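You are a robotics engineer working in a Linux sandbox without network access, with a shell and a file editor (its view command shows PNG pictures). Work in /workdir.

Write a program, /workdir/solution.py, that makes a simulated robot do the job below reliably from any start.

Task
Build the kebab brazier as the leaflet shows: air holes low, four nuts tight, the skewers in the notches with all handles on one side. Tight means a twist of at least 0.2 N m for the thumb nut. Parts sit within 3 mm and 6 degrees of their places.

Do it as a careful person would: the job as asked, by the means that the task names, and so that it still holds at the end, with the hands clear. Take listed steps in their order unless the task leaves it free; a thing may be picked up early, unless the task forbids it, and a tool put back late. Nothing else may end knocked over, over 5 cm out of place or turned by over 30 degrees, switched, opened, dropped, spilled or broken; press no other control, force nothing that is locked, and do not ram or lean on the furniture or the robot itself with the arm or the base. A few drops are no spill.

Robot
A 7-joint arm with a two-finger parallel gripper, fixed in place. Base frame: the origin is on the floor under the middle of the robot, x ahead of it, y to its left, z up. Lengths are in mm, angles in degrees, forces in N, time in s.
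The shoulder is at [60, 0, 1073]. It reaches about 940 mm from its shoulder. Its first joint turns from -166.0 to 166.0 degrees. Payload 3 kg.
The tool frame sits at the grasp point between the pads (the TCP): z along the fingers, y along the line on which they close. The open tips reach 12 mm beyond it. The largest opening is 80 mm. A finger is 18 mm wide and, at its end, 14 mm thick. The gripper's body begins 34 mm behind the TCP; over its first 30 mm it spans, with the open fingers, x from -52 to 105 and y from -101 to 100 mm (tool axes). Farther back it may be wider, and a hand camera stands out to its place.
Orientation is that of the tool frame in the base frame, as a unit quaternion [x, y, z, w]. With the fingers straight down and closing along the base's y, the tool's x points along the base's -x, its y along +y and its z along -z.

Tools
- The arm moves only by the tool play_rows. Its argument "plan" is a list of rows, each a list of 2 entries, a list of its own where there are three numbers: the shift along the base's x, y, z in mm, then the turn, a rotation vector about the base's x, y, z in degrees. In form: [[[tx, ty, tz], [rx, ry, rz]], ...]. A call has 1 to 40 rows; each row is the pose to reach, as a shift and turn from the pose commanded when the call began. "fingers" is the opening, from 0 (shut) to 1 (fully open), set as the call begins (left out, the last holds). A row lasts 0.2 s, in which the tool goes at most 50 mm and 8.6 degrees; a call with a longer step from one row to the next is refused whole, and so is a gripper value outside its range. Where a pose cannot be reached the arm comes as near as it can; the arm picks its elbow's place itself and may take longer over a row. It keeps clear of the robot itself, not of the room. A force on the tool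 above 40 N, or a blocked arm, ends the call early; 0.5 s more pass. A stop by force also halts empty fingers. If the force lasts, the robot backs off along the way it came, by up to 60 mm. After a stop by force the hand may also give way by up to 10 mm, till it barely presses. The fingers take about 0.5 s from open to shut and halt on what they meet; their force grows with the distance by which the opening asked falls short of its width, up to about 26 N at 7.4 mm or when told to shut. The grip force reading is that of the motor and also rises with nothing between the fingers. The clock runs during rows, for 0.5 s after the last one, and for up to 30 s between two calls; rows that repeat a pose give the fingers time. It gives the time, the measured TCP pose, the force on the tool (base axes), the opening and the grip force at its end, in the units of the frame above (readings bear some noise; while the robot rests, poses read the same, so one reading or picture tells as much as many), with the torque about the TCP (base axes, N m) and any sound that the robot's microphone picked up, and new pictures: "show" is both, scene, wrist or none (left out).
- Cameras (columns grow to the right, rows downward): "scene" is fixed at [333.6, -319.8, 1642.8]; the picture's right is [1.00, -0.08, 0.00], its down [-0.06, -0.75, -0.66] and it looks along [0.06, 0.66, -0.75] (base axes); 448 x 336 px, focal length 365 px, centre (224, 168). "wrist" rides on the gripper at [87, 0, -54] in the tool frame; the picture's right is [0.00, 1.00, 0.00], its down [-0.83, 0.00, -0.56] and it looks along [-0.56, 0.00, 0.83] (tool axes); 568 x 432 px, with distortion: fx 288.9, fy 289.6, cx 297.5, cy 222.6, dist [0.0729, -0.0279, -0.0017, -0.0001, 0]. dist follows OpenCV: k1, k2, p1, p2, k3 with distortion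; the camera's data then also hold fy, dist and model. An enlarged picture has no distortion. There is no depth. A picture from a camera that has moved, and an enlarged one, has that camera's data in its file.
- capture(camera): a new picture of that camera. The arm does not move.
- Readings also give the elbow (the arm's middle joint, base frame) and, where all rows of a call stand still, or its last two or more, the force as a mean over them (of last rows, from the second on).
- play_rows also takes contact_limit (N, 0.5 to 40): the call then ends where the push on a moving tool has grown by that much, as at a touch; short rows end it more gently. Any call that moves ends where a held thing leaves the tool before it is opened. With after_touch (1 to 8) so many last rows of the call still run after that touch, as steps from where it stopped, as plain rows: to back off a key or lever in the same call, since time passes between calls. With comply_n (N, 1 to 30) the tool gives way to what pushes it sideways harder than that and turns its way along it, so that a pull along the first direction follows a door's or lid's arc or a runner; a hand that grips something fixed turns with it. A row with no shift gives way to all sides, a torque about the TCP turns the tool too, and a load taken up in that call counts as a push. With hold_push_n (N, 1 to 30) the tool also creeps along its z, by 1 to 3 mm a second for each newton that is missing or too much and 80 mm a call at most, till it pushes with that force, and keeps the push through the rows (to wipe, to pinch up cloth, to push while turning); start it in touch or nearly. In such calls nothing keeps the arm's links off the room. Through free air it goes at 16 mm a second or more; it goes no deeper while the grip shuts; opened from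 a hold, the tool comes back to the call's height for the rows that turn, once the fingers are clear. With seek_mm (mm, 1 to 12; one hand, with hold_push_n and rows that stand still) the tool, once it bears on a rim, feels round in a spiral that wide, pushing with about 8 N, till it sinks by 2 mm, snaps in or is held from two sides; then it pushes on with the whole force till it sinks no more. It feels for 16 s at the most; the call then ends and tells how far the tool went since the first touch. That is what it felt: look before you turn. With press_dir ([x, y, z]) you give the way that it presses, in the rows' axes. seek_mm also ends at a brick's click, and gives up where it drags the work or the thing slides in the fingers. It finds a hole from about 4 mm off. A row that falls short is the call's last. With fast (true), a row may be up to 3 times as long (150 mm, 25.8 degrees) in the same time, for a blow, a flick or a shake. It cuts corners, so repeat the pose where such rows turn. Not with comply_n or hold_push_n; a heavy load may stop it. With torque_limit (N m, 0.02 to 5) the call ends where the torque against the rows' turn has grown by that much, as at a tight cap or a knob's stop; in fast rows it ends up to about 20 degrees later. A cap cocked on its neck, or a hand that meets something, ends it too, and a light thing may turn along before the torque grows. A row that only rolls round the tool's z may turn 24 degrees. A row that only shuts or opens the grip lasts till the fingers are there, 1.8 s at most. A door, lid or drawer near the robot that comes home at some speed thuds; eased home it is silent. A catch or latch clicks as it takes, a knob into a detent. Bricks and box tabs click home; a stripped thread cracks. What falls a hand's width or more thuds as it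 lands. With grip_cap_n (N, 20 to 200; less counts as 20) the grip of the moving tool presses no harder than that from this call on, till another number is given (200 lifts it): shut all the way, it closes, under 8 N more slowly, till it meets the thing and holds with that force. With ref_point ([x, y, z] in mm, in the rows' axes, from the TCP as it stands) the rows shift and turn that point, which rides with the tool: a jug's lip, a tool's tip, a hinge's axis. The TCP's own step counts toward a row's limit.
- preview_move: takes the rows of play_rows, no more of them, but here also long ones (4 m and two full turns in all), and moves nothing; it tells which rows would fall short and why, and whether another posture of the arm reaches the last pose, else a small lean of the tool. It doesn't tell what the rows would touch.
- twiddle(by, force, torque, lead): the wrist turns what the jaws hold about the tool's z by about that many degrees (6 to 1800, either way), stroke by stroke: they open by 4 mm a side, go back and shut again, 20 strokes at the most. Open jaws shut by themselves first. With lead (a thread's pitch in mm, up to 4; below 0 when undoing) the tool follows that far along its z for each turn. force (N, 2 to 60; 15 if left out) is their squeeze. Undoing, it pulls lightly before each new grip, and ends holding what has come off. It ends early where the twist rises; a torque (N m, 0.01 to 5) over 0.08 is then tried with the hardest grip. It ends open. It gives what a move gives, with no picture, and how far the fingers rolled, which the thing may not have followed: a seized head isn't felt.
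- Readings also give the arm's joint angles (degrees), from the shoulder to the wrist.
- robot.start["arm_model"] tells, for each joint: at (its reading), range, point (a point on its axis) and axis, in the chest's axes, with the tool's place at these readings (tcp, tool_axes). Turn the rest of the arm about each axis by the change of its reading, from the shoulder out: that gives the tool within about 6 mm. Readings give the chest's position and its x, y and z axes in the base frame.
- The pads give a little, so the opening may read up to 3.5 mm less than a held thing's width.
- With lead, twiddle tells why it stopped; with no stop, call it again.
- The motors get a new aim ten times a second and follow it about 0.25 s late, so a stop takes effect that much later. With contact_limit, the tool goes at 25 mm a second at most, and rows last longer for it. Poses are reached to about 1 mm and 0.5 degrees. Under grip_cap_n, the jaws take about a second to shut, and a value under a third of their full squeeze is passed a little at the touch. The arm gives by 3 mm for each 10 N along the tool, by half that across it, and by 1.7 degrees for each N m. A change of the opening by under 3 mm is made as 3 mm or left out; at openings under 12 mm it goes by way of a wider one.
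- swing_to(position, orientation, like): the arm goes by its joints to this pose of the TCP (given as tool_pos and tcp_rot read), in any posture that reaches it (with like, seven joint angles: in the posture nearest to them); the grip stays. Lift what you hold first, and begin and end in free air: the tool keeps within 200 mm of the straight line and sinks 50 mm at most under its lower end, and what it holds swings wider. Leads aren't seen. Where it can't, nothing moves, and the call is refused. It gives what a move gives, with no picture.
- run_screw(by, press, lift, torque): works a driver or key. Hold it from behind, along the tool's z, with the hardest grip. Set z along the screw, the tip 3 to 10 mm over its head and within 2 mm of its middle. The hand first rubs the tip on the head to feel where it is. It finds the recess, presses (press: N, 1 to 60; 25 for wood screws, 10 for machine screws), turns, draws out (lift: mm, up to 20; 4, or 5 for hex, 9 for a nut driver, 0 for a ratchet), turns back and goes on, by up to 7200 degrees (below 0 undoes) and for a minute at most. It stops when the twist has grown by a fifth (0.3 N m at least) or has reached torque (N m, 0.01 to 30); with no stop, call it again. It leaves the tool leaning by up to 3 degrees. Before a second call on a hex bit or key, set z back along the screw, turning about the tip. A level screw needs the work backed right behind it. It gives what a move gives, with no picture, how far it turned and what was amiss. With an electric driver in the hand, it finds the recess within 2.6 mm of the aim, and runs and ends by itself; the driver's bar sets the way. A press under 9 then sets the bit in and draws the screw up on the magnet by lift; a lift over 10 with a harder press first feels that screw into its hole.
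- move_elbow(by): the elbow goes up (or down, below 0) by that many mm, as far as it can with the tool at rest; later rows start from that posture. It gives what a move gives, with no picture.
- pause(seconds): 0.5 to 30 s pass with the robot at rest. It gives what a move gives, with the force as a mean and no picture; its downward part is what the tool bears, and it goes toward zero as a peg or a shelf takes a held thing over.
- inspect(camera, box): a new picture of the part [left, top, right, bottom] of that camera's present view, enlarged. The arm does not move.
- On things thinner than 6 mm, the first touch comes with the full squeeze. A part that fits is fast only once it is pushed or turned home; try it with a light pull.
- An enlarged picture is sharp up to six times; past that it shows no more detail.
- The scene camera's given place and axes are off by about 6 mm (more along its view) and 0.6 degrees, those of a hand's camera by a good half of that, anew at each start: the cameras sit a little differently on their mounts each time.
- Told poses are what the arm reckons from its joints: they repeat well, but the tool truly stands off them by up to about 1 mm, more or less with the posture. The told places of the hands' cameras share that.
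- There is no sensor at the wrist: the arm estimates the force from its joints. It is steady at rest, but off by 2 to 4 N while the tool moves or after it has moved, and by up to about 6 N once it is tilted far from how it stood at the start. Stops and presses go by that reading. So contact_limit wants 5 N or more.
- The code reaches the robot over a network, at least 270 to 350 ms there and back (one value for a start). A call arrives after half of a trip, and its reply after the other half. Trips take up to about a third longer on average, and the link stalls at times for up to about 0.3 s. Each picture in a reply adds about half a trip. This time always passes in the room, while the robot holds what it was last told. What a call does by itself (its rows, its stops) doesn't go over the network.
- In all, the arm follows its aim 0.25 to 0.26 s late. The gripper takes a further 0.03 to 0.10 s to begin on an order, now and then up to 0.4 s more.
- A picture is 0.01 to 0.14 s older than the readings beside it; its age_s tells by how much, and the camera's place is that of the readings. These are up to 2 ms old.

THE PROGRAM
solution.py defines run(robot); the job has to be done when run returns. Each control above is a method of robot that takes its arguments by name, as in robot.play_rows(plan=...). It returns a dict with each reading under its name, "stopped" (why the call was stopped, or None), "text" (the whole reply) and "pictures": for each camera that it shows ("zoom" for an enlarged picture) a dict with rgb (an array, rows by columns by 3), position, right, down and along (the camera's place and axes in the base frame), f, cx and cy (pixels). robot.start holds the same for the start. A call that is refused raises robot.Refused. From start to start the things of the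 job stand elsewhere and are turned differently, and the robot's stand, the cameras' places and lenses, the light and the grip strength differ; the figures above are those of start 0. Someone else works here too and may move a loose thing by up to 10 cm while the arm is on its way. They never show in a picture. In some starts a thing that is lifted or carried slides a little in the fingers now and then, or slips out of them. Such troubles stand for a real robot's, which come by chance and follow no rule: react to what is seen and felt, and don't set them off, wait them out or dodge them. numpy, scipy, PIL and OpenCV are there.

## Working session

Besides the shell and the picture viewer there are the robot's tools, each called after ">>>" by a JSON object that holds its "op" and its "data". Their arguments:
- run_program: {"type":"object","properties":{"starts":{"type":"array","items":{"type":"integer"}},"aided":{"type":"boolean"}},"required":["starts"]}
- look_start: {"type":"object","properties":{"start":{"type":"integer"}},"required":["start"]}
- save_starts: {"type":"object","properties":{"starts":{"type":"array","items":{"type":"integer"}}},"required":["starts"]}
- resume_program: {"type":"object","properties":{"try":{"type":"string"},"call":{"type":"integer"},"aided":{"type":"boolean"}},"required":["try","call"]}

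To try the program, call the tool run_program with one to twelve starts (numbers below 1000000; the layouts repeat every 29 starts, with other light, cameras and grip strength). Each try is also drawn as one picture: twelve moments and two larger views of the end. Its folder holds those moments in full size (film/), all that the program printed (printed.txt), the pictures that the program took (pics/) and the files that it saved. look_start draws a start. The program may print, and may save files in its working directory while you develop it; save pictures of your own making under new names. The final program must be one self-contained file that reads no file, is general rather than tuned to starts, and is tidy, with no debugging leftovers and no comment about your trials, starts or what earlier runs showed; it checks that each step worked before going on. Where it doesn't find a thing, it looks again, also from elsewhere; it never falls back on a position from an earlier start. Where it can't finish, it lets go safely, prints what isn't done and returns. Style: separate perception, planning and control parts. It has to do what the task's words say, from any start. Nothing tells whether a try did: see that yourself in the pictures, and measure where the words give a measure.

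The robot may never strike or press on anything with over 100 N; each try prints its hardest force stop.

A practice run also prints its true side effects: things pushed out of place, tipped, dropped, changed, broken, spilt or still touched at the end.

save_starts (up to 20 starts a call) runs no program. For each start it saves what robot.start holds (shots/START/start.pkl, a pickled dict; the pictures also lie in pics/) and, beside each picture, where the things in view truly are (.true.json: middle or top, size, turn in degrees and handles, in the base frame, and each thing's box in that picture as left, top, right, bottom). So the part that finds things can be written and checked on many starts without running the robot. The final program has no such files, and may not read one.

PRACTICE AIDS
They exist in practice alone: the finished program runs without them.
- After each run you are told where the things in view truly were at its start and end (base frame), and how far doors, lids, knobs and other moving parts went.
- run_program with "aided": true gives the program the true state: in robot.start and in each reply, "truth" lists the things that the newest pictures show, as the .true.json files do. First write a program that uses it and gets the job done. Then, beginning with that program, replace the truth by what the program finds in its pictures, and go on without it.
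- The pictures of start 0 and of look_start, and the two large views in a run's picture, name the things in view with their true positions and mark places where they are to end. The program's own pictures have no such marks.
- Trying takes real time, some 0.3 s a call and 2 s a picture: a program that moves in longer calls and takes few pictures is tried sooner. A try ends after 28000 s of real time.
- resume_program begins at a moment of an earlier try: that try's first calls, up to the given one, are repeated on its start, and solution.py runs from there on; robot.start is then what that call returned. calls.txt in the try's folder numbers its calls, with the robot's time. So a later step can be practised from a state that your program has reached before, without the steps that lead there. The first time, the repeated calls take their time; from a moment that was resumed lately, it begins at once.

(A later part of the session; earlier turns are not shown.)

```bash
cd /workdir && cat src/00_head.py src/10_geometry.py src/20_parts.py
```

```text
"""Builds the kebab brazier of the leaflet. Lengths are in mm, angles in degrees, forces in N."""

from collections import namedtuple
from contextlib import suppress
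from copy import copy
from itertools import chain, islice, product

import cv2
import numpy as np
from scipy.ndimage import gaussian_filter1d, minimum_filter1d
from scipy.sparse.csgraph import dijkstra
from scipy.spatial import cKDTree
from scipy.spatial.transform import Rotation


class Setback(Exception):
    """Something did not work out; the suspects are the things that may no longer be where they were."""

    def __init__(self, reason, *suspects):
        super().__init__(reason)
        self.suspects = suspects


class NoWay(Setback):
    """The arm cannot get to a pose through free air."""
# ----------------------------------------------------------------------------
# Geometry: poses are 4 x 4 matrices, shapes are lists of convex vertex sets
# ----------------------------------------------------------------------------

UP = np.array([0.0, 0.0, 1.0])
CUBE = np.array(list(product((-1.0, 1.0), repeat=3)))


def pose(position=(0, 0, 0), rotation=None):
    result = np.eye(4)
    result[:3, 3] = position
    if rotation is not None:
        result[:3, :3] = rotation
    return result


def shift(x=0.0, y=0.0, z=0.0):
    return pose((x, y, z))


def turn(x=0.0, y=0.0, z=0.0):
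    """The pose of a rotation vector in degrees."""
    return pose(rotation=cv2.Rodrigues(np.radians([x, y, z]))[0])


def level_pose(x, y, z, yaw):
    return shift(x, y, z) @ turn(z=yaw)


def nudge(step):
    """The pose of a six-vector: shift in mm, then rotation vector in degrees."""
    return shift(*step[:3]) @ turn(*step[3:6])


def inverse(frame):
    return pose(-frame[:3, :3].T @ frame[:3, 3], frame[:3, :3].T)


def transform(frame, points):
    return np.asarray(points, float) @ frame[:3, :3].T + frame[:3, 3]


def about(point, frame):
    """A move that is made about a point instead of the origin."""
    return pose(point) @ frame @ pose(np.negative(point))


def rotation_between(start, end):
    """Rotation vector in degrees, base axes, that takes one pose's axes to the other's."""
    return np.degrees(cv2.Rodrigues(end[:3, :3] @ start[:3, :3].T)[0][:, 0])


def distance(first, second):
    return float(np.linalg.norm(first[:3, 3] - second[:3, 3]))


def angle(first, second):
    return float(np.linalg.norm(rotation_between(first, second)))


def blend(start, end, share):
    rotation = turn(*(rotation_between(start, end) * share))[:3, :3] @ start[:3, :3]
    return pose(start[:3, 3] + (end[:3, 3] - start[:3, 3]) * share, rotation)


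def bearing(vector):
    return float(np.degrees(np.arctan2(vector[1], vector[0])))


def yaw_of(frame):
    return bearing(frame[:3, 0])


def tilt_of(frame):
    return float(np.degrees(np.arccos(np.clip(frame[2, 2], -1, 1))))


def lean_of(tool):
    """How far the fingers point away from straight down."""
    return 180 - tilt_of(tool)


def roll_of(frame):
    """How far a pose's y is off the level."""
    return float(np.degrees(np.arcsin(min(abs(frame[2, 1]), 1))))


def heading(degrees):
    return np.array([np.cos(np.radians(degrees)), np.sin(np.radians(degrees)), 0.0])


def wrap(degrees, period=360.0):
    return (degrees + period / 2) % period - period / 2


def unit(vector):
    return vector / (np.linalg.norm(vector, axis=-1, keepdims=True) + 1e-12)


def downward(position, yaw, pitch=0.0, roll=0.0):
    """Tool pose with the fingers down and the camera toward yaw; pitch raises the camera."""
    return level_pose(*position, yaw) @ turn(x=180) @ turn(x=roll) @ turn(y=pitch)


def box(xs, ys, zs):
    return np.array([(x, y, z) for x in xs for y in ys for z in zs], float)


def lathe(*rings, centre=(0, 0), sides=24):
    """A convex solid of revolution about z, from (radius, z) rings."""
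    angles = np.arange(sides) * 2 * np.pi / sides
    return np.vstack([np.c_[centre[0] + radius * np.cos(angles), centre[1] + radius * np.sin(angles),
                            np.full(sides, z)] for radius, z in rings])


def placed(frame, shape):
    return [transform(frame, piece) for piece in shape]


def both(value):
    return (-value, value)


def spaced(low, high, step):
    return np.linspace(low, high, int(np.ceil(abs(high - low) / step - 1e-6)) + 1)


class Solid:
    """A union of boxes, for telling what touches and what hides a point."""

    def __init__(self, frames, halves):
        self.frames = np.reshape(frames, (-1, 4, 4))
        self.halves = np.reshape(halves, (-1, 3))

    @classmethod
    def of(cls, *extents):
        extents = np.array(extents, float)
        return cls([pose(extent.mean(1)) for extent in extents], np.ptp(extents, axis=2) / 2)

    @classmethod
    def union(cls, solids):
        solids = [cls([], []), *solids]
        return cls(np.vstack([solid.frames for solid in solids]), np.vstack([solid.halves for solid in solids]))

    def __add__(self, other):
        return Solid.union([self, other])

    def at(self, frame):
        return Solid(frame @ self.frames, self.halves)

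    def grown(self, margin):
        return Solid(self.frames, np.maximum(self.halves + margin, 0))

    def local(self, points):
        return (np.reshape(points, (1, -1, 3)) - self.frames[:, None, :3, 3]) @ self.frames[:, :3, :3]

    def corners(self):
        return list((CUBE * self.halves[:, None]) @ self.frames[:, :3, :3].swapaxes(1, 2) + self.frames[:, None, :3, 3])

    def skin(self, step):
        """Points all over the surface."""
        points = []
        for frame, half in zip(self.frames, self.halves):
            lines = [spaced(-size, size, step) for size in half]
            for axis in range(3):
                points.append(transform(frame, box(*lines[:axis], both(half[axis]), *lines[axis + 1:])))
        return np.unique(np.round(np.vstack(points), 2), axis=0)

    def gap(self, columns):
        """The least distance to any of the points (3 x n); below 0 if one lies inside."""
        axes = self.frames[:, :3, :3].swapaxes(1, 2)
        beyond = np.abs(axes @ columns - axes @ self.frames[:, :3, 3:]) - self.halves[:, :, None]
        depth = beyond.max(1).min(initial=np.inf)
        return float(depth if depth <= 0 else np.sqrt((np.maximum(beyond, 0) ** 2).sum(1).min(initial=np.inf)))

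    def contains(self, points):
        return np.any(np.all(np.abs(self.local(points)) <= self.halves[:, None], axis=2), axis=0)

    def hides(self, eye, points, margin=0.0):
        start = self.local(eye)
        way = self.local(points) - start + 1e-9
        reach = (self.halves[:, None] + margin) / np.abs(way)
        enter, leave = (-start / way - reach).max(2), (-start / way + reach).min(2)
        return np.any((enter < leave) & (enter < 1) & (leave > 0), axis=0)


NOTHING = Solid.union([])


def lowest(solid):
    return np.vstack(solid.corners())[:, 2].min()
# ----------------------------------------------------------------------------
# The things of the job. Each has its origin under its middle and x along its length.
# ----------------------------------------------------------------------------

Feature = namedtuple("Feature", "shape colour")
Patch = namedtuple("Patch", "solid colour")
CORNERS = [(1, 1), (-1, 1), (-1, -1), (1, -1)]
ROD_X, ROD_Y, ROD_SHOULDER, ROD_TOP = 115.0, 55.0, 88.0, 100.0
FLOOR = 18.0
WALL = 62.0
NOTCH_PITCH = 38.0
SLOT_PITCH, SLOT_FLOOR = 42.0, 5.0
NUT_TRAVEL = 6.8
TOLERANCE = 3.0


class Kind:
    """What one kind of thing takes up, and what shows of it.

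    Its features show over the table, its details over the base, and its marks when it has fallen.
    """

    def __init__(self, name, solid, features, patches, folds=2, stances=(np.eye(4),), details=None, marks=None):
        self.name = name
        self.solid = solid
        self.features = features
        self.details = details or features
        self.marks = marks or features
        self.patches = patches
        self.colours = [patch.colour for patch in patches]
        self.folds = folds
        self.stances = list(stances)
        corners = np.vstack(solid.corners())
        self.middle = (corners.min(0) + corners.max(0)) / 2
        self.size = np.ptp(corners, axis=0)
        self.skin = solid.skin(10.0 if self.size.max() > 300 else 5.0)

    def twins(self, frame):
        """The poses in which the thing looks the same."""
        return [frame @ turn(z=360 * index / self.folds) for index in range(self.folds)]

    def resting(self, attitude):
        """The thing in an attitude, with its middle over the origin and its lowest point at height 0."""
        corners = np.vstack([piece for feature in self.marks for piece in feature.shape])
        return shift(*-transform(attitude, self.middle)[:2], -transform(attitude, corners)[:, 2].min()) @ attitude


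class Thing:
    """One thing. Its carrier is the base or the rack, if it sits in one; its stand is where it last rested."""

    def __init__(self, kind, frame, carrier=None):
        self.kind = kind
        self.pose = self.home = self.stand = frame
        self.carrier = carrier
        self.fallen = self.tight = False
        self.failed_grips = []

    @property
    def centre(self):
        return transform(self.pose, self.kind.middle)

    @property
    def solid(self):
        return self.kind.solid.at(self.pose)

    @property
    def skin(self):
        return transform(self.pose, self.kind.skin)


def base_kind():
    tray = Solid.of((both(130.6), both(71), (13.7, 23.5)))
    rods = Solid.of(*[((ROD_X * x - 3, ROD_X * x + 3), (ROD_Y * y - 3, ROD_Y * y + 3), (FLOOR, ROD_TOP))
                      for x, y in CORNERS])
    rims = Solid.of(*[extent for side in (-1, 1) for extent in (
        (both(130.6), (side * 67.5, side * 71)[::side], (0, 23.5)),
        ((side * 127, side * 130.6)[::side], both(71), (0, 23.5)))])
    floor = Solid.of((both(130.6), both(71), (8, FLOOR)))
    shanks, tips = ([lathe(*rings, centre=(ROD_X * x, ROD_Y * y), sides=12) for x, y in CORNERS]
                    for rings in (((3, 24), (3, 96.5), (1.95, ROD_TOP)), ((1.95, ROD_TOP),)))
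    rim = Feature(tray.corners(), BLACK)
    return Kind("base", floor + rims + rods, [rim], [Patch(tray, BLACK)],
                details=[rim, Feature(shanks, MIRROR), Feature(tips, MIRROR)])


def post_kind():
    tops = [box((3.5, 9.7), (3.5, 9.7), [WALL]) * (x, y, 1) for x, y in CORNERS]
    block = np.vstack([box((5, 8.45), (5, 8.45), [0]), box((2.5, 10.95), (2.5, 10.95), (2.5, 59)), tops[0]])
    sides = Feature([block * (x, y, 1) for x, y in CORNERS] + [lathe((5.7, 0), (5.7, 61))], RED)
    solid = Solid.of((both(11), both(11), (0, WALL)))
    return Kind("post", solid, [sides], [Patch(solid, RED)], folds=4, details=[sides, Feature(tops, MIRROR)])


def plate_kind(name, length, holes):
    solid = Solid.of((both(length / 2), both(1.25), (0, 60)))
    edge = box(both(length / 2), both(1.27), (59.9, 60))
    sheet = np.vstack([box(both(length / 2), both(1.27), (5, 60)), box(both(length / 2 - 2.5), both(1.27), [0])])
    row = Solid.of(*[((x - 3.5, x + 3.5), both(3.5), (8.5, 15.5)) for x in holes])
    holes = [transform(shift(x, 0, 12) @ turn(x=90), lathe((3.75, 0), sides=12)) for x in holes]
    return Kind(name, solid, [Feature([edge], STEEL), Feature([edge], MIRROR)], [Patch(row, HOLE)],
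                details=[Feature([edge], MIRROR), Feature([sheet], MIRROR)],
                marks=[Feature([sheet], MIRROR), Feature(holes, MIRROR)])


def grate_kind():
    bars = Solid.of((both(100), both(42), (0, 12)))
    tops = [box((x - 2, x + 2), both(37.5), [12]) for x in range(-96, 97, 12)]
    sides = [box(both(100), (y - 2, y + 2), [12]) for y in both(40)]
    handle = [transform(shift(0, 0, 47) @ turn(y=90), lathe((4, -23), (4, 23), sides=8))]
    handle += [np.vstack([lathe((4, z), centre=(x * side, 0), sides=8) for x, z in ((24, 12), (21, 47))])
               for side in (-1, 1)]
    return Kind("grate", bars + Solid.of((both(28), both(4), (12, 51))),
                [Feature(tops + sides, MIRROR), Feature(handle, MIRROR)], [Patch(bars, IRON), Patch(bars, BLACK)],
                details=[Feature(tops, SHEEN), Feature(sides + handle, MIRROR)])


def rail_kind():
    bar = Solid.of((both(127), both(11), (0, 6)))
    ends = np.r_[-102.5, NOTCH_PITCH * np.arange(-2, 3), 102.5]
    teeth = [np.vstack([box((left + gap, right - gap), both(3), zs) for gap, zs in ((3.5, (6, 13)), (7.5, [18]))])
             for left, right in zip(ends, ends[1:])]
    holes = [lathe((3.8, 6), centre=(x, 0), sides=12) for x in both(ROD_X)]
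    whole = Feature(bar.corners() + teeth, BLACK)
    return Kind("rail", bar + Solid.of((both(99), both(3), (6, 18))), [whole], [Patch(bar, BLACK)],
                details=[Feature(bar.corners(), MIRROR), Feature(teeth, SHEEN)],
                marks=[whole, Feature(teeth + holes, MIRROR)])


def nut_kind():
    shape = [lathe((13.4, 14.5), (13.4, 24.7), (11, 26)), lathe((6.8, 0), (6.8, 15)), lathe((9, 0), (6.8, 4.5))]
    head = Solid.of((both(13.5), both(8), (14.5, 26)), (both(8), both(13.5), (14.5, 26)))
    return Kind("nut", head + Solid.of((both(8), both(8), (0, 14.5))), [Feature(shape, BRASS)],
                [Patch(head, BRASS)], folds=24, details=[Feature(shape, MIRROR)])


def skewer_kind():
    """Unlike the others, a skewer has its origin on its axis. The point is at +x."""
    handle = Solid.of(((-120, -56), both(8), both(8)))
    blade = Solid.of(((-56, 120), both(2.5), both(2.5)))
    grip = transform(turn(y=90), lathe((5.8, -120), (7.75, -113.5), (7.75, -60.5), (6.8, -56)))
    steel = np.vstack([box((-56, 108), both(2.5), both(2.5)), [(120, 0, 0)]])
    stances = [shift(-90, 0, height) @ turn(y=dip) @ shift(90) for height, dip in ((9, 1.9), (24.5, 0), (13, -12))]
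    return Kind("skewer", handle + blade, [Feature([grip], BROWN), Feature([steel], MIRROR)],
                [Patch(handle, BROWN)], 1, stances)


def rack_kind():
    bars = Solid.of(*[(both(114), (SLOT_PITCH * slot + side * 2.25, SLOT_PITCH * slot + side * 12)[::side], (0, 20))
                      for slot in (-1, 0, 1) for side in (-1, 1)])
    solid = bars + Solid.of((both(114), both(54), (0, SLOT_FLOOR)))
    tops = [corners[corners[:, 2] > 0] for corners in bars.corners()]
    whole, middle_plate = Solid.of((both(114), both(54), (0, 20))), Solid.of((both(108), both(1.5), (64, 65)))
    return Kind("rack", solid, [Feature(solid.corners(), WOOD), Feature(tops, MIRROR)],
                [Patch(whole, WOOD), Patch(middle_plate, GLEAM)])


def rest_kind():
    bars = Solid.of(*[(both(104), (55 * side - 7, 55 * side + 7), (0, 22)) for side in (-1, 1)],
                    *[((86 * side - 7, 86 * side + 7), both(48), (0, 10)) for side in (-1, 1)])
    return Kind("skewer rest", bars, [Feature(bars.corners(), WOOD)], [Patch(bars, WOOD)])


def leaflet_kind():
    lean = turn(x=60)
    sheet = Solid.of((both(214), (0, 305), (-4, 0))).at(lean)
    figures = Solid.of(((65, 140), (33, 75), (0, 0)), ((-147, -57), (25, 80), (0, 0))).at(lean)
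    face = transform(lean, box(both(214), (0, 305), [0]))
    return Kind("leaflet", sheet, [Feature([face], MIRROR)], [Patch(figures, INK)], folds=1)


BASE, POST, GRATE, RAIL, NUT, SKEWER = base_kind(), post_kind(), grate_kind(), rail_kind(), nut_kind(), skewer_kind()
LONG_PLATE, SHORT_PLATE = plate_kind("long plate", 216, range(-88, 89, 22)), plate_kind("short plate", 96, (-26, 0, 26))
PLATES = (LONG_PLATE, SHORT_PLATE)
RACK, REST, LEAFLET = rack_kind(), rest_kind(), leaflet_kind()
RACK_LOAD = ([(LONG_PLATE, shift(0, y, SLOT_FLOOR)) for y in (0, SLOT_PITCH)]
             + [(SHORT_PLATE, shift(x, -SLOT_PITCH, SLOT_FLOOR)) for x in both(64)])

POST_TOP = FLOOR + WALL
SKEWER_OFFSET = 24.0
SEATS = {POST: [shift(ROD_X * x, ROD_Y * y, FLOOR) for x, y in CORNERS],
         LONG_PLATE: [shift(0, y, FLOOR) for y in both(ROD_Y)],
         SHORT_PLATE: [level_pose(x, 0, FLOOR, 90) for x in both(ROD_X)],
         GRATE: [shift(0, 0, FLOOR)],
         RAIL: [shift(0, y, POST_TOP) for y in both(ROD_Y)],
         NUT: [shift(ROD_X * x, ROD_Y * y, POST_TOP + 6) for x, y in CORNERS],
         SKEWER: [level_pose(NOTCH_PITCH * notch, -SKEWER_OFFSET, POST_TOP + 9, 90) for notch in range(-2, 3)]}
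STEPS = list(SEATS)


def in_slot(kind, frame):
    """A plate's pose in the rack's frame, set squarely into the nearest slot."""
    x, y, _ = transform(frame, kind.middle)
    return shift(x, y - wrap(y, SLOT_PITCH), SLOT_FLOOR) @ kind.resting(pose(rotation=np.round(frame[:3, :3])))


def pad_solid(opening):
    return Solid.of(*[(both(9), (side * opening / 2, side * (opening / 2 + 9.1))[::side], (-4.7, 10.05))
                      for side in (-1, 1)])


def finger_solid(opening):
    half = opening / 2
    return Solid.of(*[extent for side in (-1, 1) for extent in (
        (both(9), (side * half, side * (half + 14))[::side], (-5, 12)),
        (both(9), (side * (half + 5), side * (half + 21))[::side], (-15, -5)),
        (both(10), (side * (half + 5), side * (half + 26))[::side], (-34, -15)))])


HAND_BODY = Solid.of((both(24), both(101), (-50, -34)), (both(32), both(101), (-105, -50)),
                     ((-52, -30), both(16), (-72, -35)), ((72, 110), both(16), (-80, -46)),
                     ((30, 80), both(10), (-95, -60)), (both(55), both(55), (-260, -105)))
```

```bash
cd /workdir && cat src/55_grips.py src/60_planner.py
```

```text
# ----------------------------------------------------------------------------
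# Planning: the ways to take each thing, and the ways to set it down short of its seat
# ----------------------------------------------------------------------------

Grip = namedtuple("Grip", "tool width cost exact sink")
PITCHES = (0, 6, -6, 13, -13, 21, -21, 32, 45)
FINE_PITCHES = (*PITCHES, 17, -17, 26, -26, 38)
TURNING_PITCHES = (0, 10, -10, 20, -20, -26, 30, -35, 38, 45, -45)


def grips(width, spots, pitches=PITCHES, rolls=(0,), yaws=(0,), exact=True):
    """Grips in a thing's own frame: at each spot (x, height of the fingertips, cost) with each lean of the tool.

    Only an exact grip serves to put the thing in its seat; the others serve to set it aside.
    """
    found = []
    for (x, tips, cost), pitch, roll, yaw in product(spots, pitches, rolls, yaws):
        tool = downward((x, 0, 0), yaw, pitch, roll)
        rise = tips - transform(tool, box(both(9), [0], [12]))[:, 2].min()
        found.append(Grip(shift(z=rise) @ tool, width, cost + abs(pitch) / 5 + abs(roll) / 2, exact, 0.0))
    return found


def turning_grips(lying, width, spots, sink=0.0):
    """Grips on a thing that lies otherwise than it should; the hand goes on by sink if it touches nothing."""
    return [grip._replace(tool=inverse(lying) @ grip.tool, cost=10 + grip.cost / 2, sink=sink)
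            for grip in grips(width, spots, TURNING_PITCHES, yaws=(0, 180), exact=False)]


def plate_grips(kind, spots, high):
    """By the faces at the top edge, or by the two long edges where the plate lies flat."""
    flat, overturned, along = kind.resting(turn(x=90)), kind.resting(turn(x=180)), (0, 25, -25)
    return (grips(3, spots, PITCHES[:7]) + grips(3, [spots[0], high], (32, -32, 45, -45), exact=False)
            + turning_grips(flat, 60, [(x, -4, abs(x) / 4) for x in along])
            + turning_grips(flat, 60, [(x, 0.7, 8 + abs(x) / 4) for x in along], sink=2.5)
            + turning_grips(overturned, 3, [(0, 44, 0)]))


GRIPS = {POST: grips(22, [(0, 42, 0), (0, 45, 4)], FINE_PITCHES)
         + grips(22, [(0, 48, 12)], FINE_PITCHES, exact=False)
         + grips(31, [(0, 42, 14), (0, 46, 18)], FINE_PITCHES, yaws=(22, -22, 45), exact=False)
         + turning_grips(POST.resting(turn(y=90)), 22, [(14, 3, 0), (0, 3, 4), (20, 8, 6), (-18, 6, 12)])
         + turning_grips(POST.resting(turn(y=180)), 22, [(0, 42, 0)]),
         LONG_PLATE: plate_grips(LONG_PLATE, [(27, 42, 0), (36, 42, 3)], (0, 42, 3)),
         SHORT_PLATE: plate_grips(SHORT_PLATE, [(0, 44, 0)], (24, 44, 3)),
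         GRATE: grips(8, [(0, 35, 0)]) + grips(8, [(0, 41, 8)], exact=False),
         RAIL: grips(6, [(0, 8.5, 0)]) + grips(6, [(19, 9, 12), (-19, 9, 12)], exact=False)
         + turning_grips(shift(0, 3, 11) @ turn(x=90), 6, [(0, 16, 0)]),
         NUT: grips(26, [(0, 14, 0)], [0]) + grips(26, [(0, 14, 0)], FINE_PITCHES[1:], exact=False)
         + turning_grips(NUT.resting(turn(y=90)), 26, [(6, 4, 0), (6, 8, 4)])
         + turning_grips(NUT.resting(turn(y=180)), 26, [(0, 1.5, 0), (0, 5, 8)]),
         SKEWER: grips(16, [(-70, -6, 0), (-90, -6, 5), (-105, -6, 10)], PITCHES, (0, 10, -10, 20, -20), (0, 180))
         + grips(5, [(5, -6, 10), (-35, -5, 13), (45, -6, 13), (5, -4.5, 14), (45, -3.2, 20)], PITCHES, (0,), (0, 180))}
TOW_GRIPS = grips(3, [(0, 26, 0)], [0]) + grips(3, [(0, 38, 2), (30, 38, 8)], PITCHES[:5])

Halt = namedtuple("Halt", "rank site release rest")
TABLE, SLOT, WALLS = "table", "slot of the rack", "top of the walls"


def halt(kind, rank, release, rest=None, site=TABLE):
    """Let go in one attitude, a thing comes to rest in another; rank is how many more halts it may need."""
    return Halt(rank, site, kind.resting(release), kind.resting(release if rest is None else rest))


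HALTS = {POST: [halt(POST, 0, turn()), halt(POST, 1, turn(y=90))],
         GRATE: [halt(GRATE, 0, turn())],
         RAIL: [halt(RAIL, 0, turn()), halt(RAIL, 0, turn(x=50), turn(), WALLS), halt(RAIL, 1, turn(x=90))],
         NUT: [halt(NUT, 0, turn()), halt(NUT, 0, turn(y=15), turn()),
               *[halt(NUT, 1, turn(y=tilt), turn(y=73)) for tilt in (73, 90, 108)], halt(NUT, 2, turn(y=180))],
         SKEWER: [halt(SKEWER, 0, SKEWER.stances[0])],
         **{kind: [halt(kind, 0, turn(), site=SLOT), halt(kind, 1, turn(y=90), site=SLOT), halt(kind, 2, turn(x=90))]
            for kind in PLATES}}
# ----------------------------------------------------------------------------
# Planning: which thing to take, how, and by what way
# ----------------------------------------------------------------------------

Hold = namedtuple("Hold", "frame tool opening cost")
Plan = namedtuple("Plan", "action thing grip pick place outcome cost")
SEAT, PARK, TURN, TOW, TIGHTEN = "seat", "park", "turn", "tow", "tighten"
APPROACH = 40.0


def first(options):
    return next(filter(None, options), None)


def backed(tool, length):
    """Where the hand comes from on its way to a grip: from above, or along its fingers if it leans far over."""
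    back = UP if lean_of(tool) < 47 else -tool[:3, 2]
    return pose(length * unit(back - (back @ tool[:3, 1]) * tool[:3, 1])) @ tool


def is_under(lower, upper):
    return np.linalg.norm((upper - lower)[:2, 3]) < 2


def swept(plan):
    """The room that the hand and the thing take up at the two ends of a plan."""
    load = plan.thing.kind.solid.at(inverse(plan.grip.tool))
    return Solid.union((HAND_BODY + finger_solid(hold.opening) + load).at(backed(hold.tool, length))
                       for hold in (plan.pick, plan.place) for length in (0, APPROACH))


class Obstacles:
    """The table and the things on it."""

    HORIZON = 15.0

    def __init__(self, scene, *without):
        self.clouds = [np.ascontiguousarray(thing.skin.T) for thing in scene.things if thing not in without]
        self.lows = np.array([cloud.min(1) for cloud in self.clouds]) - self.HORIZON
        self.highs = np.array([cloud.max(1) for cloud in self.clouds]) + self.HORIZON
        self.table = scene.table

    def gap(self, solid, with_table=True):
        corners = np.vstack(solid.corners())
        low, high = corners.min(0), corners.max(0)
        gaps = [self.HORIZON, low[2] - self.table if with_table else np.inf]
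        for index in np.flatnonzero(np.all((self.lows < high) & (self.highs > low), axis=1)):
            cloud = self.clouds[index]
            near = np.all((cloud > low[:, None] - self.HORIZON) & (cloud < high[:, None] + self.HORIZON), axis=0)
            gaps.append(solid.gap(cloud[:, near]))
        return min(gaps)


class TableMap:
    """How far each spot lies from the nearest thing, and how far within the ground that is known to be table."""

    CELL = 4.0

    def __init__(self, scene, *without):
        self.table = scene.table
        self.origin = scene.ground.min(0) - 10 * self.CELL
        inside = np.zeros(((scene.ground.max(0) - self.origin) / self.CELL + 10).astype(int)[::-1], np.uint8)
        cv2.fillConvexPoly(inside, np.int32(self.cells(scene.ground)), 1)
        free = np.ones_like(inside)
        taken = np.int32(self.cells(np.hstack(Obstacles(scene, *without).clouds).T))
        taken = taken[np.all((taken >= 0) & (taken < inside.shape[::-1]), axis=1)]
        free[taken[:, 1], taken[:, 0]] = 0
        self.rooms = cv2.distanceTransform(free, cv2.DIST_L2, 3) * self.CELL * inside
        self.depths = cv2.distanceTransform(inside, cv2.DIST_L2, 3) * self.CELL

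    def cells(self, points):
        return (points[..., :2] - self.origin) / self.CELL

    def room(self, points):
        return sample(self.rooms, self.cells(points))

    def depth(self, points):
        return sample(self.depths, self.cells(points))

    def free_spots(self, stride):
        spots = np.argwhere(self.rooms[::stride, ::stride] > 15)[:, ::-1] * stride * self.CELL + self.origin
        return np.c_[spots, np.full(len(spots), self.table)]


class Planner:
    CRUISE = 135.0
    HANDLING = 6.0
    AWKWARD = 20.0
    TOW_LIMIT = 40.0
    LEANS = (0, 2.5, -2.5, 5, -5, 7.5, -7.5)
    PICK_SLACKS = (20.0, 15.0, 10.0)
    RELEASE_SLACKS = (13.0, 9.0)

    def __init__(self, kinematics, scene):
        self.kinematics = kinematics
        self.scene = scene

    def aloft(self, tool, load=NOTHING):
        """The pose straight over another in which hand and load clear all that stands on the table."""
        solid = (HAND_BODY + finger_solid(40) + load).at(tool)
        return shift(z=self.scene.table + max(self.CRUISE, self.scene.top + 15) - lowest(solid)) @ tool

    def is_handy(self, tool):
        """Whether a pose is worth trying at all."""
        return (lean_of(tool) < 92 and roll_of(tool) < 42 and self.kinematics.slack(tool) > 0
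                and lowest(HAND_BODY.at(tool)) > self.scene.table + 3)

    def strain(self, tool):
        """How near a pose takes the arm to its limits; None if beyond them."""
        joints = self.kinematics.solve(tool)
        if joints is None:
            return None
        return (3 * ramp(self.kinematics.leeway(joints), 3 * Kinematics.JOINT_MARGIN, 0).sum() + abs(joints[2]) / 15
                + 5 * ramp(self.kinematics.slack(tool), 15, 0))

    def try_hold(self, kind, frame, grip, obstacles, slacks):
        """The hand on a thing that lies at a pose, if it gets there and away again."""
        tool = frame @ grip.tool
        if not self.is_handy(tool):
            return None
        ready = backed(tool, APPROACH)
        body = obstacles.gap(Solid.union(HAND_BODY.at(each) for each in (tool, backed(tool, 25), shift(z=60) @ ready)))
        if body < 3:
            return None
        way = [tool, backed(tool, 25), shift(z=30) @ ready]
        gaps = {slack: obstacles.gap(Solid.union(finger_solid(grip.width + slack).at(each) for each in way))
                for slack in slacks}
        slack = max(slacks, key=lambda each: min(gaps[each], each / 2) + each / 100)
        if gaps[slack] < 0.5 - grip.sink:
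            return None
        load = kind.solid.at(inverse(grip.tool))
        tops = [self.aloft(each, load) for each in ([tool] if is_under(tool, ready) else [tool, ready])]
        body = min(body, *(obstacles.gap(HAND_BODY.at(top)) for top in tops))
        strains = [self.strain(each) for each in [tool] + tops] if body >= 3 else [None]
        if None in strains:
            return None
        cost = (max(strains) + 12 * ramp(body, 11, 3) ** 2 + 12 * ramp(gaps[slack], 4.5, 0.5) ** 2
                + 6 * ramp(lean_of(tool), 47, 90) + roll_of(tool) / 10)
        return Hold(frame, tool, grip.width + slack, cost)

    def hold(self, kind, frame, grip, obstacles, slacks, leans=(0,)):
        """The best hold on any of a thing's twins; a plate may lean a little in its slot."""
        best = None
        for lean, twin in product(leans, kind.twins(frame)):
            leaning = twin @ turn(x=lean)
            if (best is None or best.cost > max(abs(lean), 0.5)) and (not lean or tilt_of(leaning) < 7.5):
                hold = self.try_hold(kind, leaning, grip, obstacles, slacks)
                if hold is not None and (best is None or hold.cost + abs(lean) < best.cost):
                    best = hold._replace(cost=hold.cost + abs(lean))
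        return best

    def pick(self, thing, grip, obstacles):
        """The best hold on a thing as it lies. The jaws square up a rail on its side, or a plate that is pinched."""
        frame, roll = thing.pose, np.degrees(np.arctan2(thing.pose[2, 1], thing.pose[2, 2]))
        squaring = turn(x=90 * np.sign(roll) - roll)
        if thing.kind is RAIL and abs(roll) > 90:
            frame = frame @ about((0, 7 * np.sign(roll), 3), squaring)
        elif grip.sink and abs(abs(roll) - 90) < 14:
            frame = frame @ about((0, 0, 60 * (abs(roll) > 90)), squaring)
        slotted = thing.carrier is not None and thing.carrier.kind is RACK and tilt_of(frame) < 12
        hold = self.hold(thing.kind, frame, grip, obstacles, self.PICK_SLACKS, self.LEANS if slotted else (0,))
        doubt = (8 * sum(grip is failed for failed in thing.failed_grips)
                 + 30 * (thing.kind is SKEWER and thing.fallen and grip.width > 10))
        return hold and hold._replace(cost=hold.cost + doubt)

    def direct(self, thing):
        """The best way to take a thing straight to a free seat, or None."""
        around, rest, best = Obstacles(self.scene), Obstacles(self.scene, thing), None
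        seats = self.free_seats(thing.kind, [other for other in self.scene.loose(thing.kind) if other is not thing])
        for grip in sorted(GRIPS[thing.kind], key=lambda each: each.cost):
            if best is not None and grip.cost + 2 >= best.cost:
                break
            pick = self.pick(thing, grip, around) if grip.exact else None
            for rank, seat in enumerate(seats if pick else ()):
                cost = grip.cost + pick.cost + 5 * rank
                if best is None or cost < best.cost:
                    place = self.hold(thing.kind, seat, grip, rest, self.RELEASE_SLACKS)
                    if place is not None and (best is None or cost + place.cost < best.cost):
                        outcome = Thing(thing.kind, place.frame, self.scene.base)
                        best = Plan(SEAT, thing, grip, pick, place, outcome, cost + place.cost)
        return best

    def free_seats(self, kind, waiting=()):
        """The seats that are still empty, those farthest from the waiting things first."""
        return sorted(self.scene.vacant(kind),
                      key=lambda seat: -min((distance(seat, thing.pose) for thing in waiting), default=0))

    def slack_nuts(self):
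        return [nut for nut in self.scene.of_kind(NUT) if nut.carrier is self.scene.base and not nut.tight]

    def is_open(self, step):
        return bool(self.scene.vacant(step) or step is NUT and self.slack_nuts())

    def next_move(self, step):
        """The next thing to do toward a step, or None if the arm can get at none of its things."""
        begun = len(self.scene.vacant(step)) < len(SEATS[step])
        return (first(map(self.tightening, self.slack_nuts())) or self.tidying(step)
                or not begun and (self.clearing(step) or self.towing(step)) or self.seating(step)
                or first(map(self.aside, self.scene.loose(step))) or self.towing(step) or self.unblocking(step))

    def seating(self, step):
        """What to put in next: an easy thing, and one near the base before the work is in its way."""
        return min(filter(None, map(self.direct, self.scene.loose(step))), default=None,
                   key=lambda plan: plan.cost + 50 * self.is_covered(plan.thing)
                   + distance(plan.thing.pose, self.scene.base.pose) / 25)

    def tightening(self, nut):
        hold = self.hold(NUT, nut.pose, GRIPS[NUT][0], Obstacles(self.scene, nut), self.RELEASE_SLACKS)
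        return hold and Plan(TIGHTEN, nut, GRIPS[NUT][0], hold, hold, nut, hold.cost)

    def tidying(self, step):
< truncated lines 284-287 >
...(thing.kind is step and self.direct(thing) or self.aside(thing) for thing in strays)

    def unblocking(self, step):
        """A way to set aside what keeps the hand from a thing of a step."""
        for thing in self.scene.loose(step):
            near = [other for other in self.scene.loose(*STEPS)
                    if other is not thing and other.solid.gap(thing.skin.T) < 110]
            for gone in [[other] for other in near] + [near] * (len(near) > 1):
                planner = self.supposing(gone)
                freed = planner.direct(thing) or planner.aside(thing)
                room = swept(freed) if freed else NOTHING
                plan = first(self.aside(other, keep_clear=room) for other in gone if room.gap(other.skin.T) < 6)
                if plan is not None:
                    return plan
        return None

    def supposing(self, gone=(), added=()):
        return Planner(self.kinematics, self.scene.supposing(gone, added))

    def at_step(self, kind):
        """A planner for the time when the steps before one are done."""
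        earlier = STEPS[:STEPS.index(kind)]
        return self.supposing(self.scene.loose(*earlier), [Thing(each, seat, self.scene.base) for each in earlier
                                                           for seat in self.free_seats(each)])

    def outlook(self, thing):
        """What it will cost to take a thing straight to its seat, as the last of its step."""
        others = [other for other in self.scene.loose(thing.kind) if other is not thing]
        seats = self.free_seats(thing.kind, [thing])[:len(others)]
        seated = [Thing(thing.kind, seat, self.scene.base) for seat in seats]
        plan = self.at_step(thing.kind).supposing(others, seated).direct(thing)
        return np.inf if plan is None else plan.cost

    def prospect(self, thing, rank=np.inf):
        """The same, with halts below a rank on the way if need be."""
        cost = self.outlook(thing)
        plan = self.aside(thing, rank) if cost == np.inf and (thing.fallen or thing.carrier is None) else None
        return cost if plan is None else plan.cost + self.HANDLING

    def clearing(self, step):
        """A way to set aside a thing that the work of a step would hem in, or None."""
        later = STEPS[STEPS.index(step) + 1:]
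        for thing in self.scene.loose(*later):
            if thing.carrier is None and self.scene.base.solid.gap(thing.skin.T) < 130:
                cost = self.outlook(thing)
                now = self.aside(thing) if cost > self.AWKWARD else None
                if now is not None and now.cost + self.HANDLING < cost:
                    then = self.at_step(later[0]).aside(thing)
                    if then is None or then.cost > now.cost + 4:
                        return now
        return None

    def berths(self, thing, stance, count=14):
        """Some free spots on the table for a thing in a stance, the roomiest first."""
        chart = TableMap(self.scene, thing)
        spots = chart.free_spots(3)
        away = np.linalg.norm((spots - self.scene.base.centre)[:, :2], axis=1)
        radii = np.linalg.norm((spots - self.kinematics.shoulder)[:, :2], axis=1)
        appeal = (40 * ramp(away, 120, 240) - np.maximum(np.abs(radii - 590) - 110, 0)
                  - 50 * ramp(chart.depth(spots), 70, 0))
        footprint = spread_out(transform(stance, thing.kind.skin), 30)
        yaws = np.arange(0, 360 / min(thing.kind.folds, 4) if tilt_of(stance) < 1 else 360, 22.5)
        rooms = np.array([chart.room(spots[:, None] + transform(turn(z=yaw), footprint)).min(1) for yaw in yaws])
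        worth = np.where(rooms > 14, np.minimum(rooms, 60) + appeal, -np.inf)
        for _ in range(count):
            way, spot = np.unravel_index(worth.argmax(), worth.shape)
            if np.isinf(worth[way, spot]):
                return
            yield level_pose(*spots[spot], yaws[way])
            alike, near = np.abs(wrap(yaws - yaws[way])) < 50, np.linalg.norm(spots - spots[spot], axis=1) < 50
            worth[np.ix_(alike, near)] = -np.inf

    def sites(self, thing, stop):
        """The spots for a halt, the most promising first."""
        if stop.site is TABLE:
            return self.berths(thing, stop.release)
        if stop.site is WALLS:
            walls = [each for each in self.scene.riders(self.scene.base) if each.kind in PLATES]
            bearers = [self.scene.base] + walls
            spots = [level_pose(0, y, FLOOR + 60, yaw) for y, yaw in product((0, 12, -12), (0, 180)) if len(walls) == 4]
        else:
            room = (RACK.size[0] - np.ptp(transform(stop.release, thing.kind.skin)[:, 0])) / 2 - 5
            bearers = [self.scene.rack]
            spots = [level_pose(x, SLOT_PITCH * slot, SLOT_FLOOR, yaw)
                     for x, slot, yaw in product(spaced(-room, room, 45) if room > 5 else [0], (-1, 0, 1), (0, 180))]
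        others = Obstacles(self.scene, thing, *bearers)
        spots = [spot for spot in (bearers[0].pose @ spot for spot in spots)
                 if others.gap(thing.kind.solid.at(spot @ stop.release), with_table=False) > 6]
        return sorted(spots, key=lambda spot: self.kinematics.radius(spot[:3, 3]))

    def aside(self, thing, rank=np.inf, keep_clear=NOTHING):
        """A way to set a thing down, turned over if need be, that brings it nearer to its seat; or None."""
        around = Obstacles(self.scene)
        picks = [(grip, self.pick(thing, grip, around)) for grip in GRIPS[thing.kind]]
        picks = sorted(((grip, pick) for grip, pick in picks if pick), key=lambda entry: entry[0].cost + entry[1].cost)
        return first(self.halting(thing, picks, stop, keep_clear)
                     for stop in HALTS[thing.kind] if picks and stop.rank < rank)

    def halting(self, thing, picks, stop, keep_clear):
        """The best way to one kind of halt with one of some picks, or None."""
        kind, rest, best = thing.kind, Obstacles(self.scene, thing), None
        plain = stop is HALTS[kind][0] and stop.site is TABLE
        for spot in self.sites(thing, stop):
            if keep_clear.gap(transform(spot @ stop.rest, kind.skin).T) < 8:
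                continue
            usable = [(grip, pick) for grip, pick in picks
                      if any(self.is_handy(twin @ grip.tool) for twin in kind.twins(spot @ stop.release))][:24]
            places = [(grip, pick, self.hold(kind, spot @ stop.release, grip, rest, self.RELEASE_SLACKS))
                      for grip, pick in usable]
            ways = [(grip.cost + pick.cost + place.cost, grip, pick, place) for grip, pick, place in places if place]
            cost, grip, pick, place = min(ways, default=(np.inf, None, None, None), key=lambda way: way[0])
            if cost < (np.inf if best is None else best.cost):
                outcome = Thing(kind, place.frame if plain else spot @ stop.rest,
                                self.scene.rack if stop.site is SLOT else None)
                outcome.fallen = not plain
                onward = self.supposing([thing], [outcome]).prospect(outcome, stop.rank)
                if cost + onward < (np.inf if best is None else best.cost):
                    best = Plan(PARK if plain else TURN, thing, grip, pick, place, outcome, cost + onward)
                    if cost + onward < usable[0][0].cost + usable[0][1].cost + (6 if plain else 20 + 30 * stop.rank):
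                        break
        return best

    def refuges(self, thing, tool):
        """Where a thing can be set down that is held with the tool at a pose on it, and the carrier there."""
        kind, rack, obstacles = thing.kind, self.scene.rack, Obstacles(self.scene)
        grip = min(GRIPS[kind], key=lambda each: distance(each.tool, tool) + angle(each.tool, tool))._replace(tool=tool)
        was = Thing(kind, thing.stand)
        if is_slotted(was, rack):
            homes = [(rack.pose @ in_slot(kind, inverse(rack.pose) @ was.pose), SLOT)]
        else:
            homes = [] if self.scene.is_over_base(was) else [(was.pose, TABLE)]
        halts = ((spot @ stop.release, stop.site) for stop in HALTS[kind] for spot in self.sites(thing, stop))
        for frame, site in chain(homes, halts):
            leans = self.LEANS[:5] if site is SLOT else (0,)
            hold = self.hold(kind, frame, grip, obstacles, self.RELEASE_SLACKS, leans)
            if hold is not None:
                yield hold, rack if site is SLOT else None

    def towing(self, step):
        """A way to draw the rack nearer by one of its plates, if it stands too far or in the way; or None."""
        rack = self.scene.rack
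        plates = [plate for plate in self.scene.riders(rack) if tilt_of(plate.pose) < 12]
        wanted = [thing for thing in self.scene.loose(step)
                  if rack.solid.gap(thing.skin.T) < 100 and self.prospect(thing) > (25 if thing in plates else 60)]
        if not wanted:
            return None
        limit = self.TOW_LIMIT - distance(rack.pose, rack.home)
        inward = -rack.pose[:3, 1] * np.sign(rack.pose[:3, 1] @ (rack.centre - self.kinematics.shoulder))
        around, rest = Obstacles(self.scene), Obstacles(self.scene, rack, *plates)
        firm = Obstacles(self.scene, rack, *plates, *self.scene.loose(GRATE, RAIL))
        picks = [(plate, grip, self.pick(plate, grip, around)) for plate, grip in product(plates, TOW_GRIPS)]
        plans = []
        for length in np.arange(10, limit + 1, 5):
            pull = pose(inward * length)
            if firm.gap(rack.solid.at(pull), with_table=False) < 3:
                break
            moved = Thing(RACK, pull @ rack.pose)
            riders = {plate: Thing(plate.kind, pull @ plate.pose, moved) for plate in plates}
            planner = self.supposing([rack, *plates], [moved, *riders.values()])
            onward = max(planner.prospect(riders.get(thing, thing)) for thing in wanted)
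            onward += length / 5 + 8 * (rest.gap(rack.solid.at(pull), with_table=False) < 3)
            for plate, grip, pick in picks if onward < np.inf else ():
                place = pick and self.try_hold(plate.kind, pull @ pick.frame, grip, rest, self.RELEASE_SLACKS)
                if place:
                    lever = abs((plate.centre - rack.centre) @ rack.pose[:3, 0])
                    plans.append(Plan(TOW, plate, grip, pick, place, riders[plate],
                                      grip.cost + pick.cost + onward + lever / 3))
        return min(plans, default=None, key=lambda plan: plan.cost)

    def is_covered(self, thing):
        """Whether another thing lies over it."""
        over = Solid.union(thing.solid.grown(-2).at(shift(z=height)) for height in (12, 24, 36))
        return any(over.contains(other.skin).any() for other in self.scene.things
                   if other is not thing and other.kind not in (BASE, RACK, REST, LEAFLET)
                   and np.linalg.norm(other.centre - thing.centre) < 250)

    def route(self, joints, goal, load, opening):
        """The stops of a way through free air."""
        hand, obstacles = HAND_BODY + finger_solid(opening) + load, Obstacles(self.scene)
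        start = self.kinematics.forward(joints)
        needed = min(10.0, obstacles.gap(hand.at(start)) - 2, obstacles.gap(hand.at(goal)) - 2)

        def is_free(stops):
            postures = [joints] + [self.kinematics.solve(stop) for stop in stops]
            if any(posture is None for posture in postures):
                return False
            return all(obstacles.gap(hand.at(tool)) >= needed for before, after in zip(postures, postures[1:])
                       for tool in self.kinematics.way(before, after, 5))

        def drawn_in(tool, rise):
            inward = max(self.kinematics.radius(tool[:3, 3]) - 580, 0) * heading(self.kinematics.azimuth(tool[:3, 3]))
            return pose(rise * UP - inward) @ tool

        for stops in ([goal], [drawn_in(goal, 40), goal], [drawn_in(start, 40), goal],
                      *[[drawn_in(start, rise), drawn_in(goal, rise), goal] for rise in (40, 110, 190)]):
            if is_free(stops):
                return stops
        raise NoWay("there is no free way for the arm")

    def safe_line(self, start, end, width):
        """The corners of a line that keeps a load over bare table, well within its edges and off the other things."""
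        chart = TableMap(self.scene)
        spots = np.vstack([end, start, chart.free_spots(12)])[:, :2]
        steps = spots[None] - spots[:, None]
        points = spots[:, None, None] + steps[:, :, None] * spaced(0.02, 0.98, 0.04)[:, None]
        radii = np.linalg.norm(points - self.kinematics.shoulder[:2], axis=-1)
        risks = (1 + 6 * ramp(chart.depth(points), 80, 0) + 5 * ramp(chart.room(points) - width / 2, 35, 0)
                 + 8 * ramp(np.abs(radii - 560), 170, 230))
        onward = dijkstra(risks.mean(2) * np.linalg.norm(steps, axis=2) + 30, indices=0, return_predecessors=True)[1]
        line = [1]
        while line[-1]:
            line.append(onward[line[-1]])
        return spots[line]

    def low_way(self, joints, goal, load, opening):
        """Close-set poses that carry a load to a goal no higher than need be; None if there is no such way."""
        corners, last = np.vstack(load.corners()), self.kinematics.solve(goal)
        if last is None:
            return None
        middle, reach = corners.mean(0), np.linalg.norm(corners, axis=1).max()
        hand, obstacles = HAND_BODY + finger_solid(opening), Obstacles(self.scene)
        swaying = hand + load.grown(5 + reach / 16)
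        start = self.kinematics.forward(joints)
        line = self.safe_line(transform(start, middle), transform(goal, middle), min(reach, 100))
        run = np.r_[0, np.cumsum(np.linalg.norm(np.diff(line, axis=0), axis=1))]
        way = []
        for share in spaced(0, 1, 1 / max(run[-1] / 20, np.abs(last - joints).max() / 4, 1)):
            spot = np.array([*(np.interp(share * run[-1], run, column) for column in line.T), self.scene.table])
            tool = self.kinematics.forward(joints + share * (last - joints))
            tool = turn(z=self.kinematics.azimuth(spot) - self.kinematics.azimuth(transform(tool, middle))) @ tool
            tool = self.aloft(pose(spot - transform(tool, middle)) @ tool, load)
            if obstacles.gap((hand + load).at(tool)) < 8:
                return None
            while obstacles.gap(swaying.at(shift(z=-8) @ tool)) >= 12:
                tool = shift(z=-8) @ tool
            way.append(tool)
        heights = np.array([tool[2, 3] for tool in way])
        heights[[0, -1]] = np.maximum(heights[[0, -1]], (start[2, 3], goal[2, 3]))
        apart = np.abs(np.subtract.outer(*2 * [np.arange(len(way))]))
        eased = np.max(heights - 24 * np.maximum(apart - 1, 0), axis=1)
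        way = [shift(z=height - tool[2, 3]) @ tool for tool, height in zip(way, eased)]
        return way if all(self.kinematics.solve(tool) is not None for tool in way[::3]) else None
```

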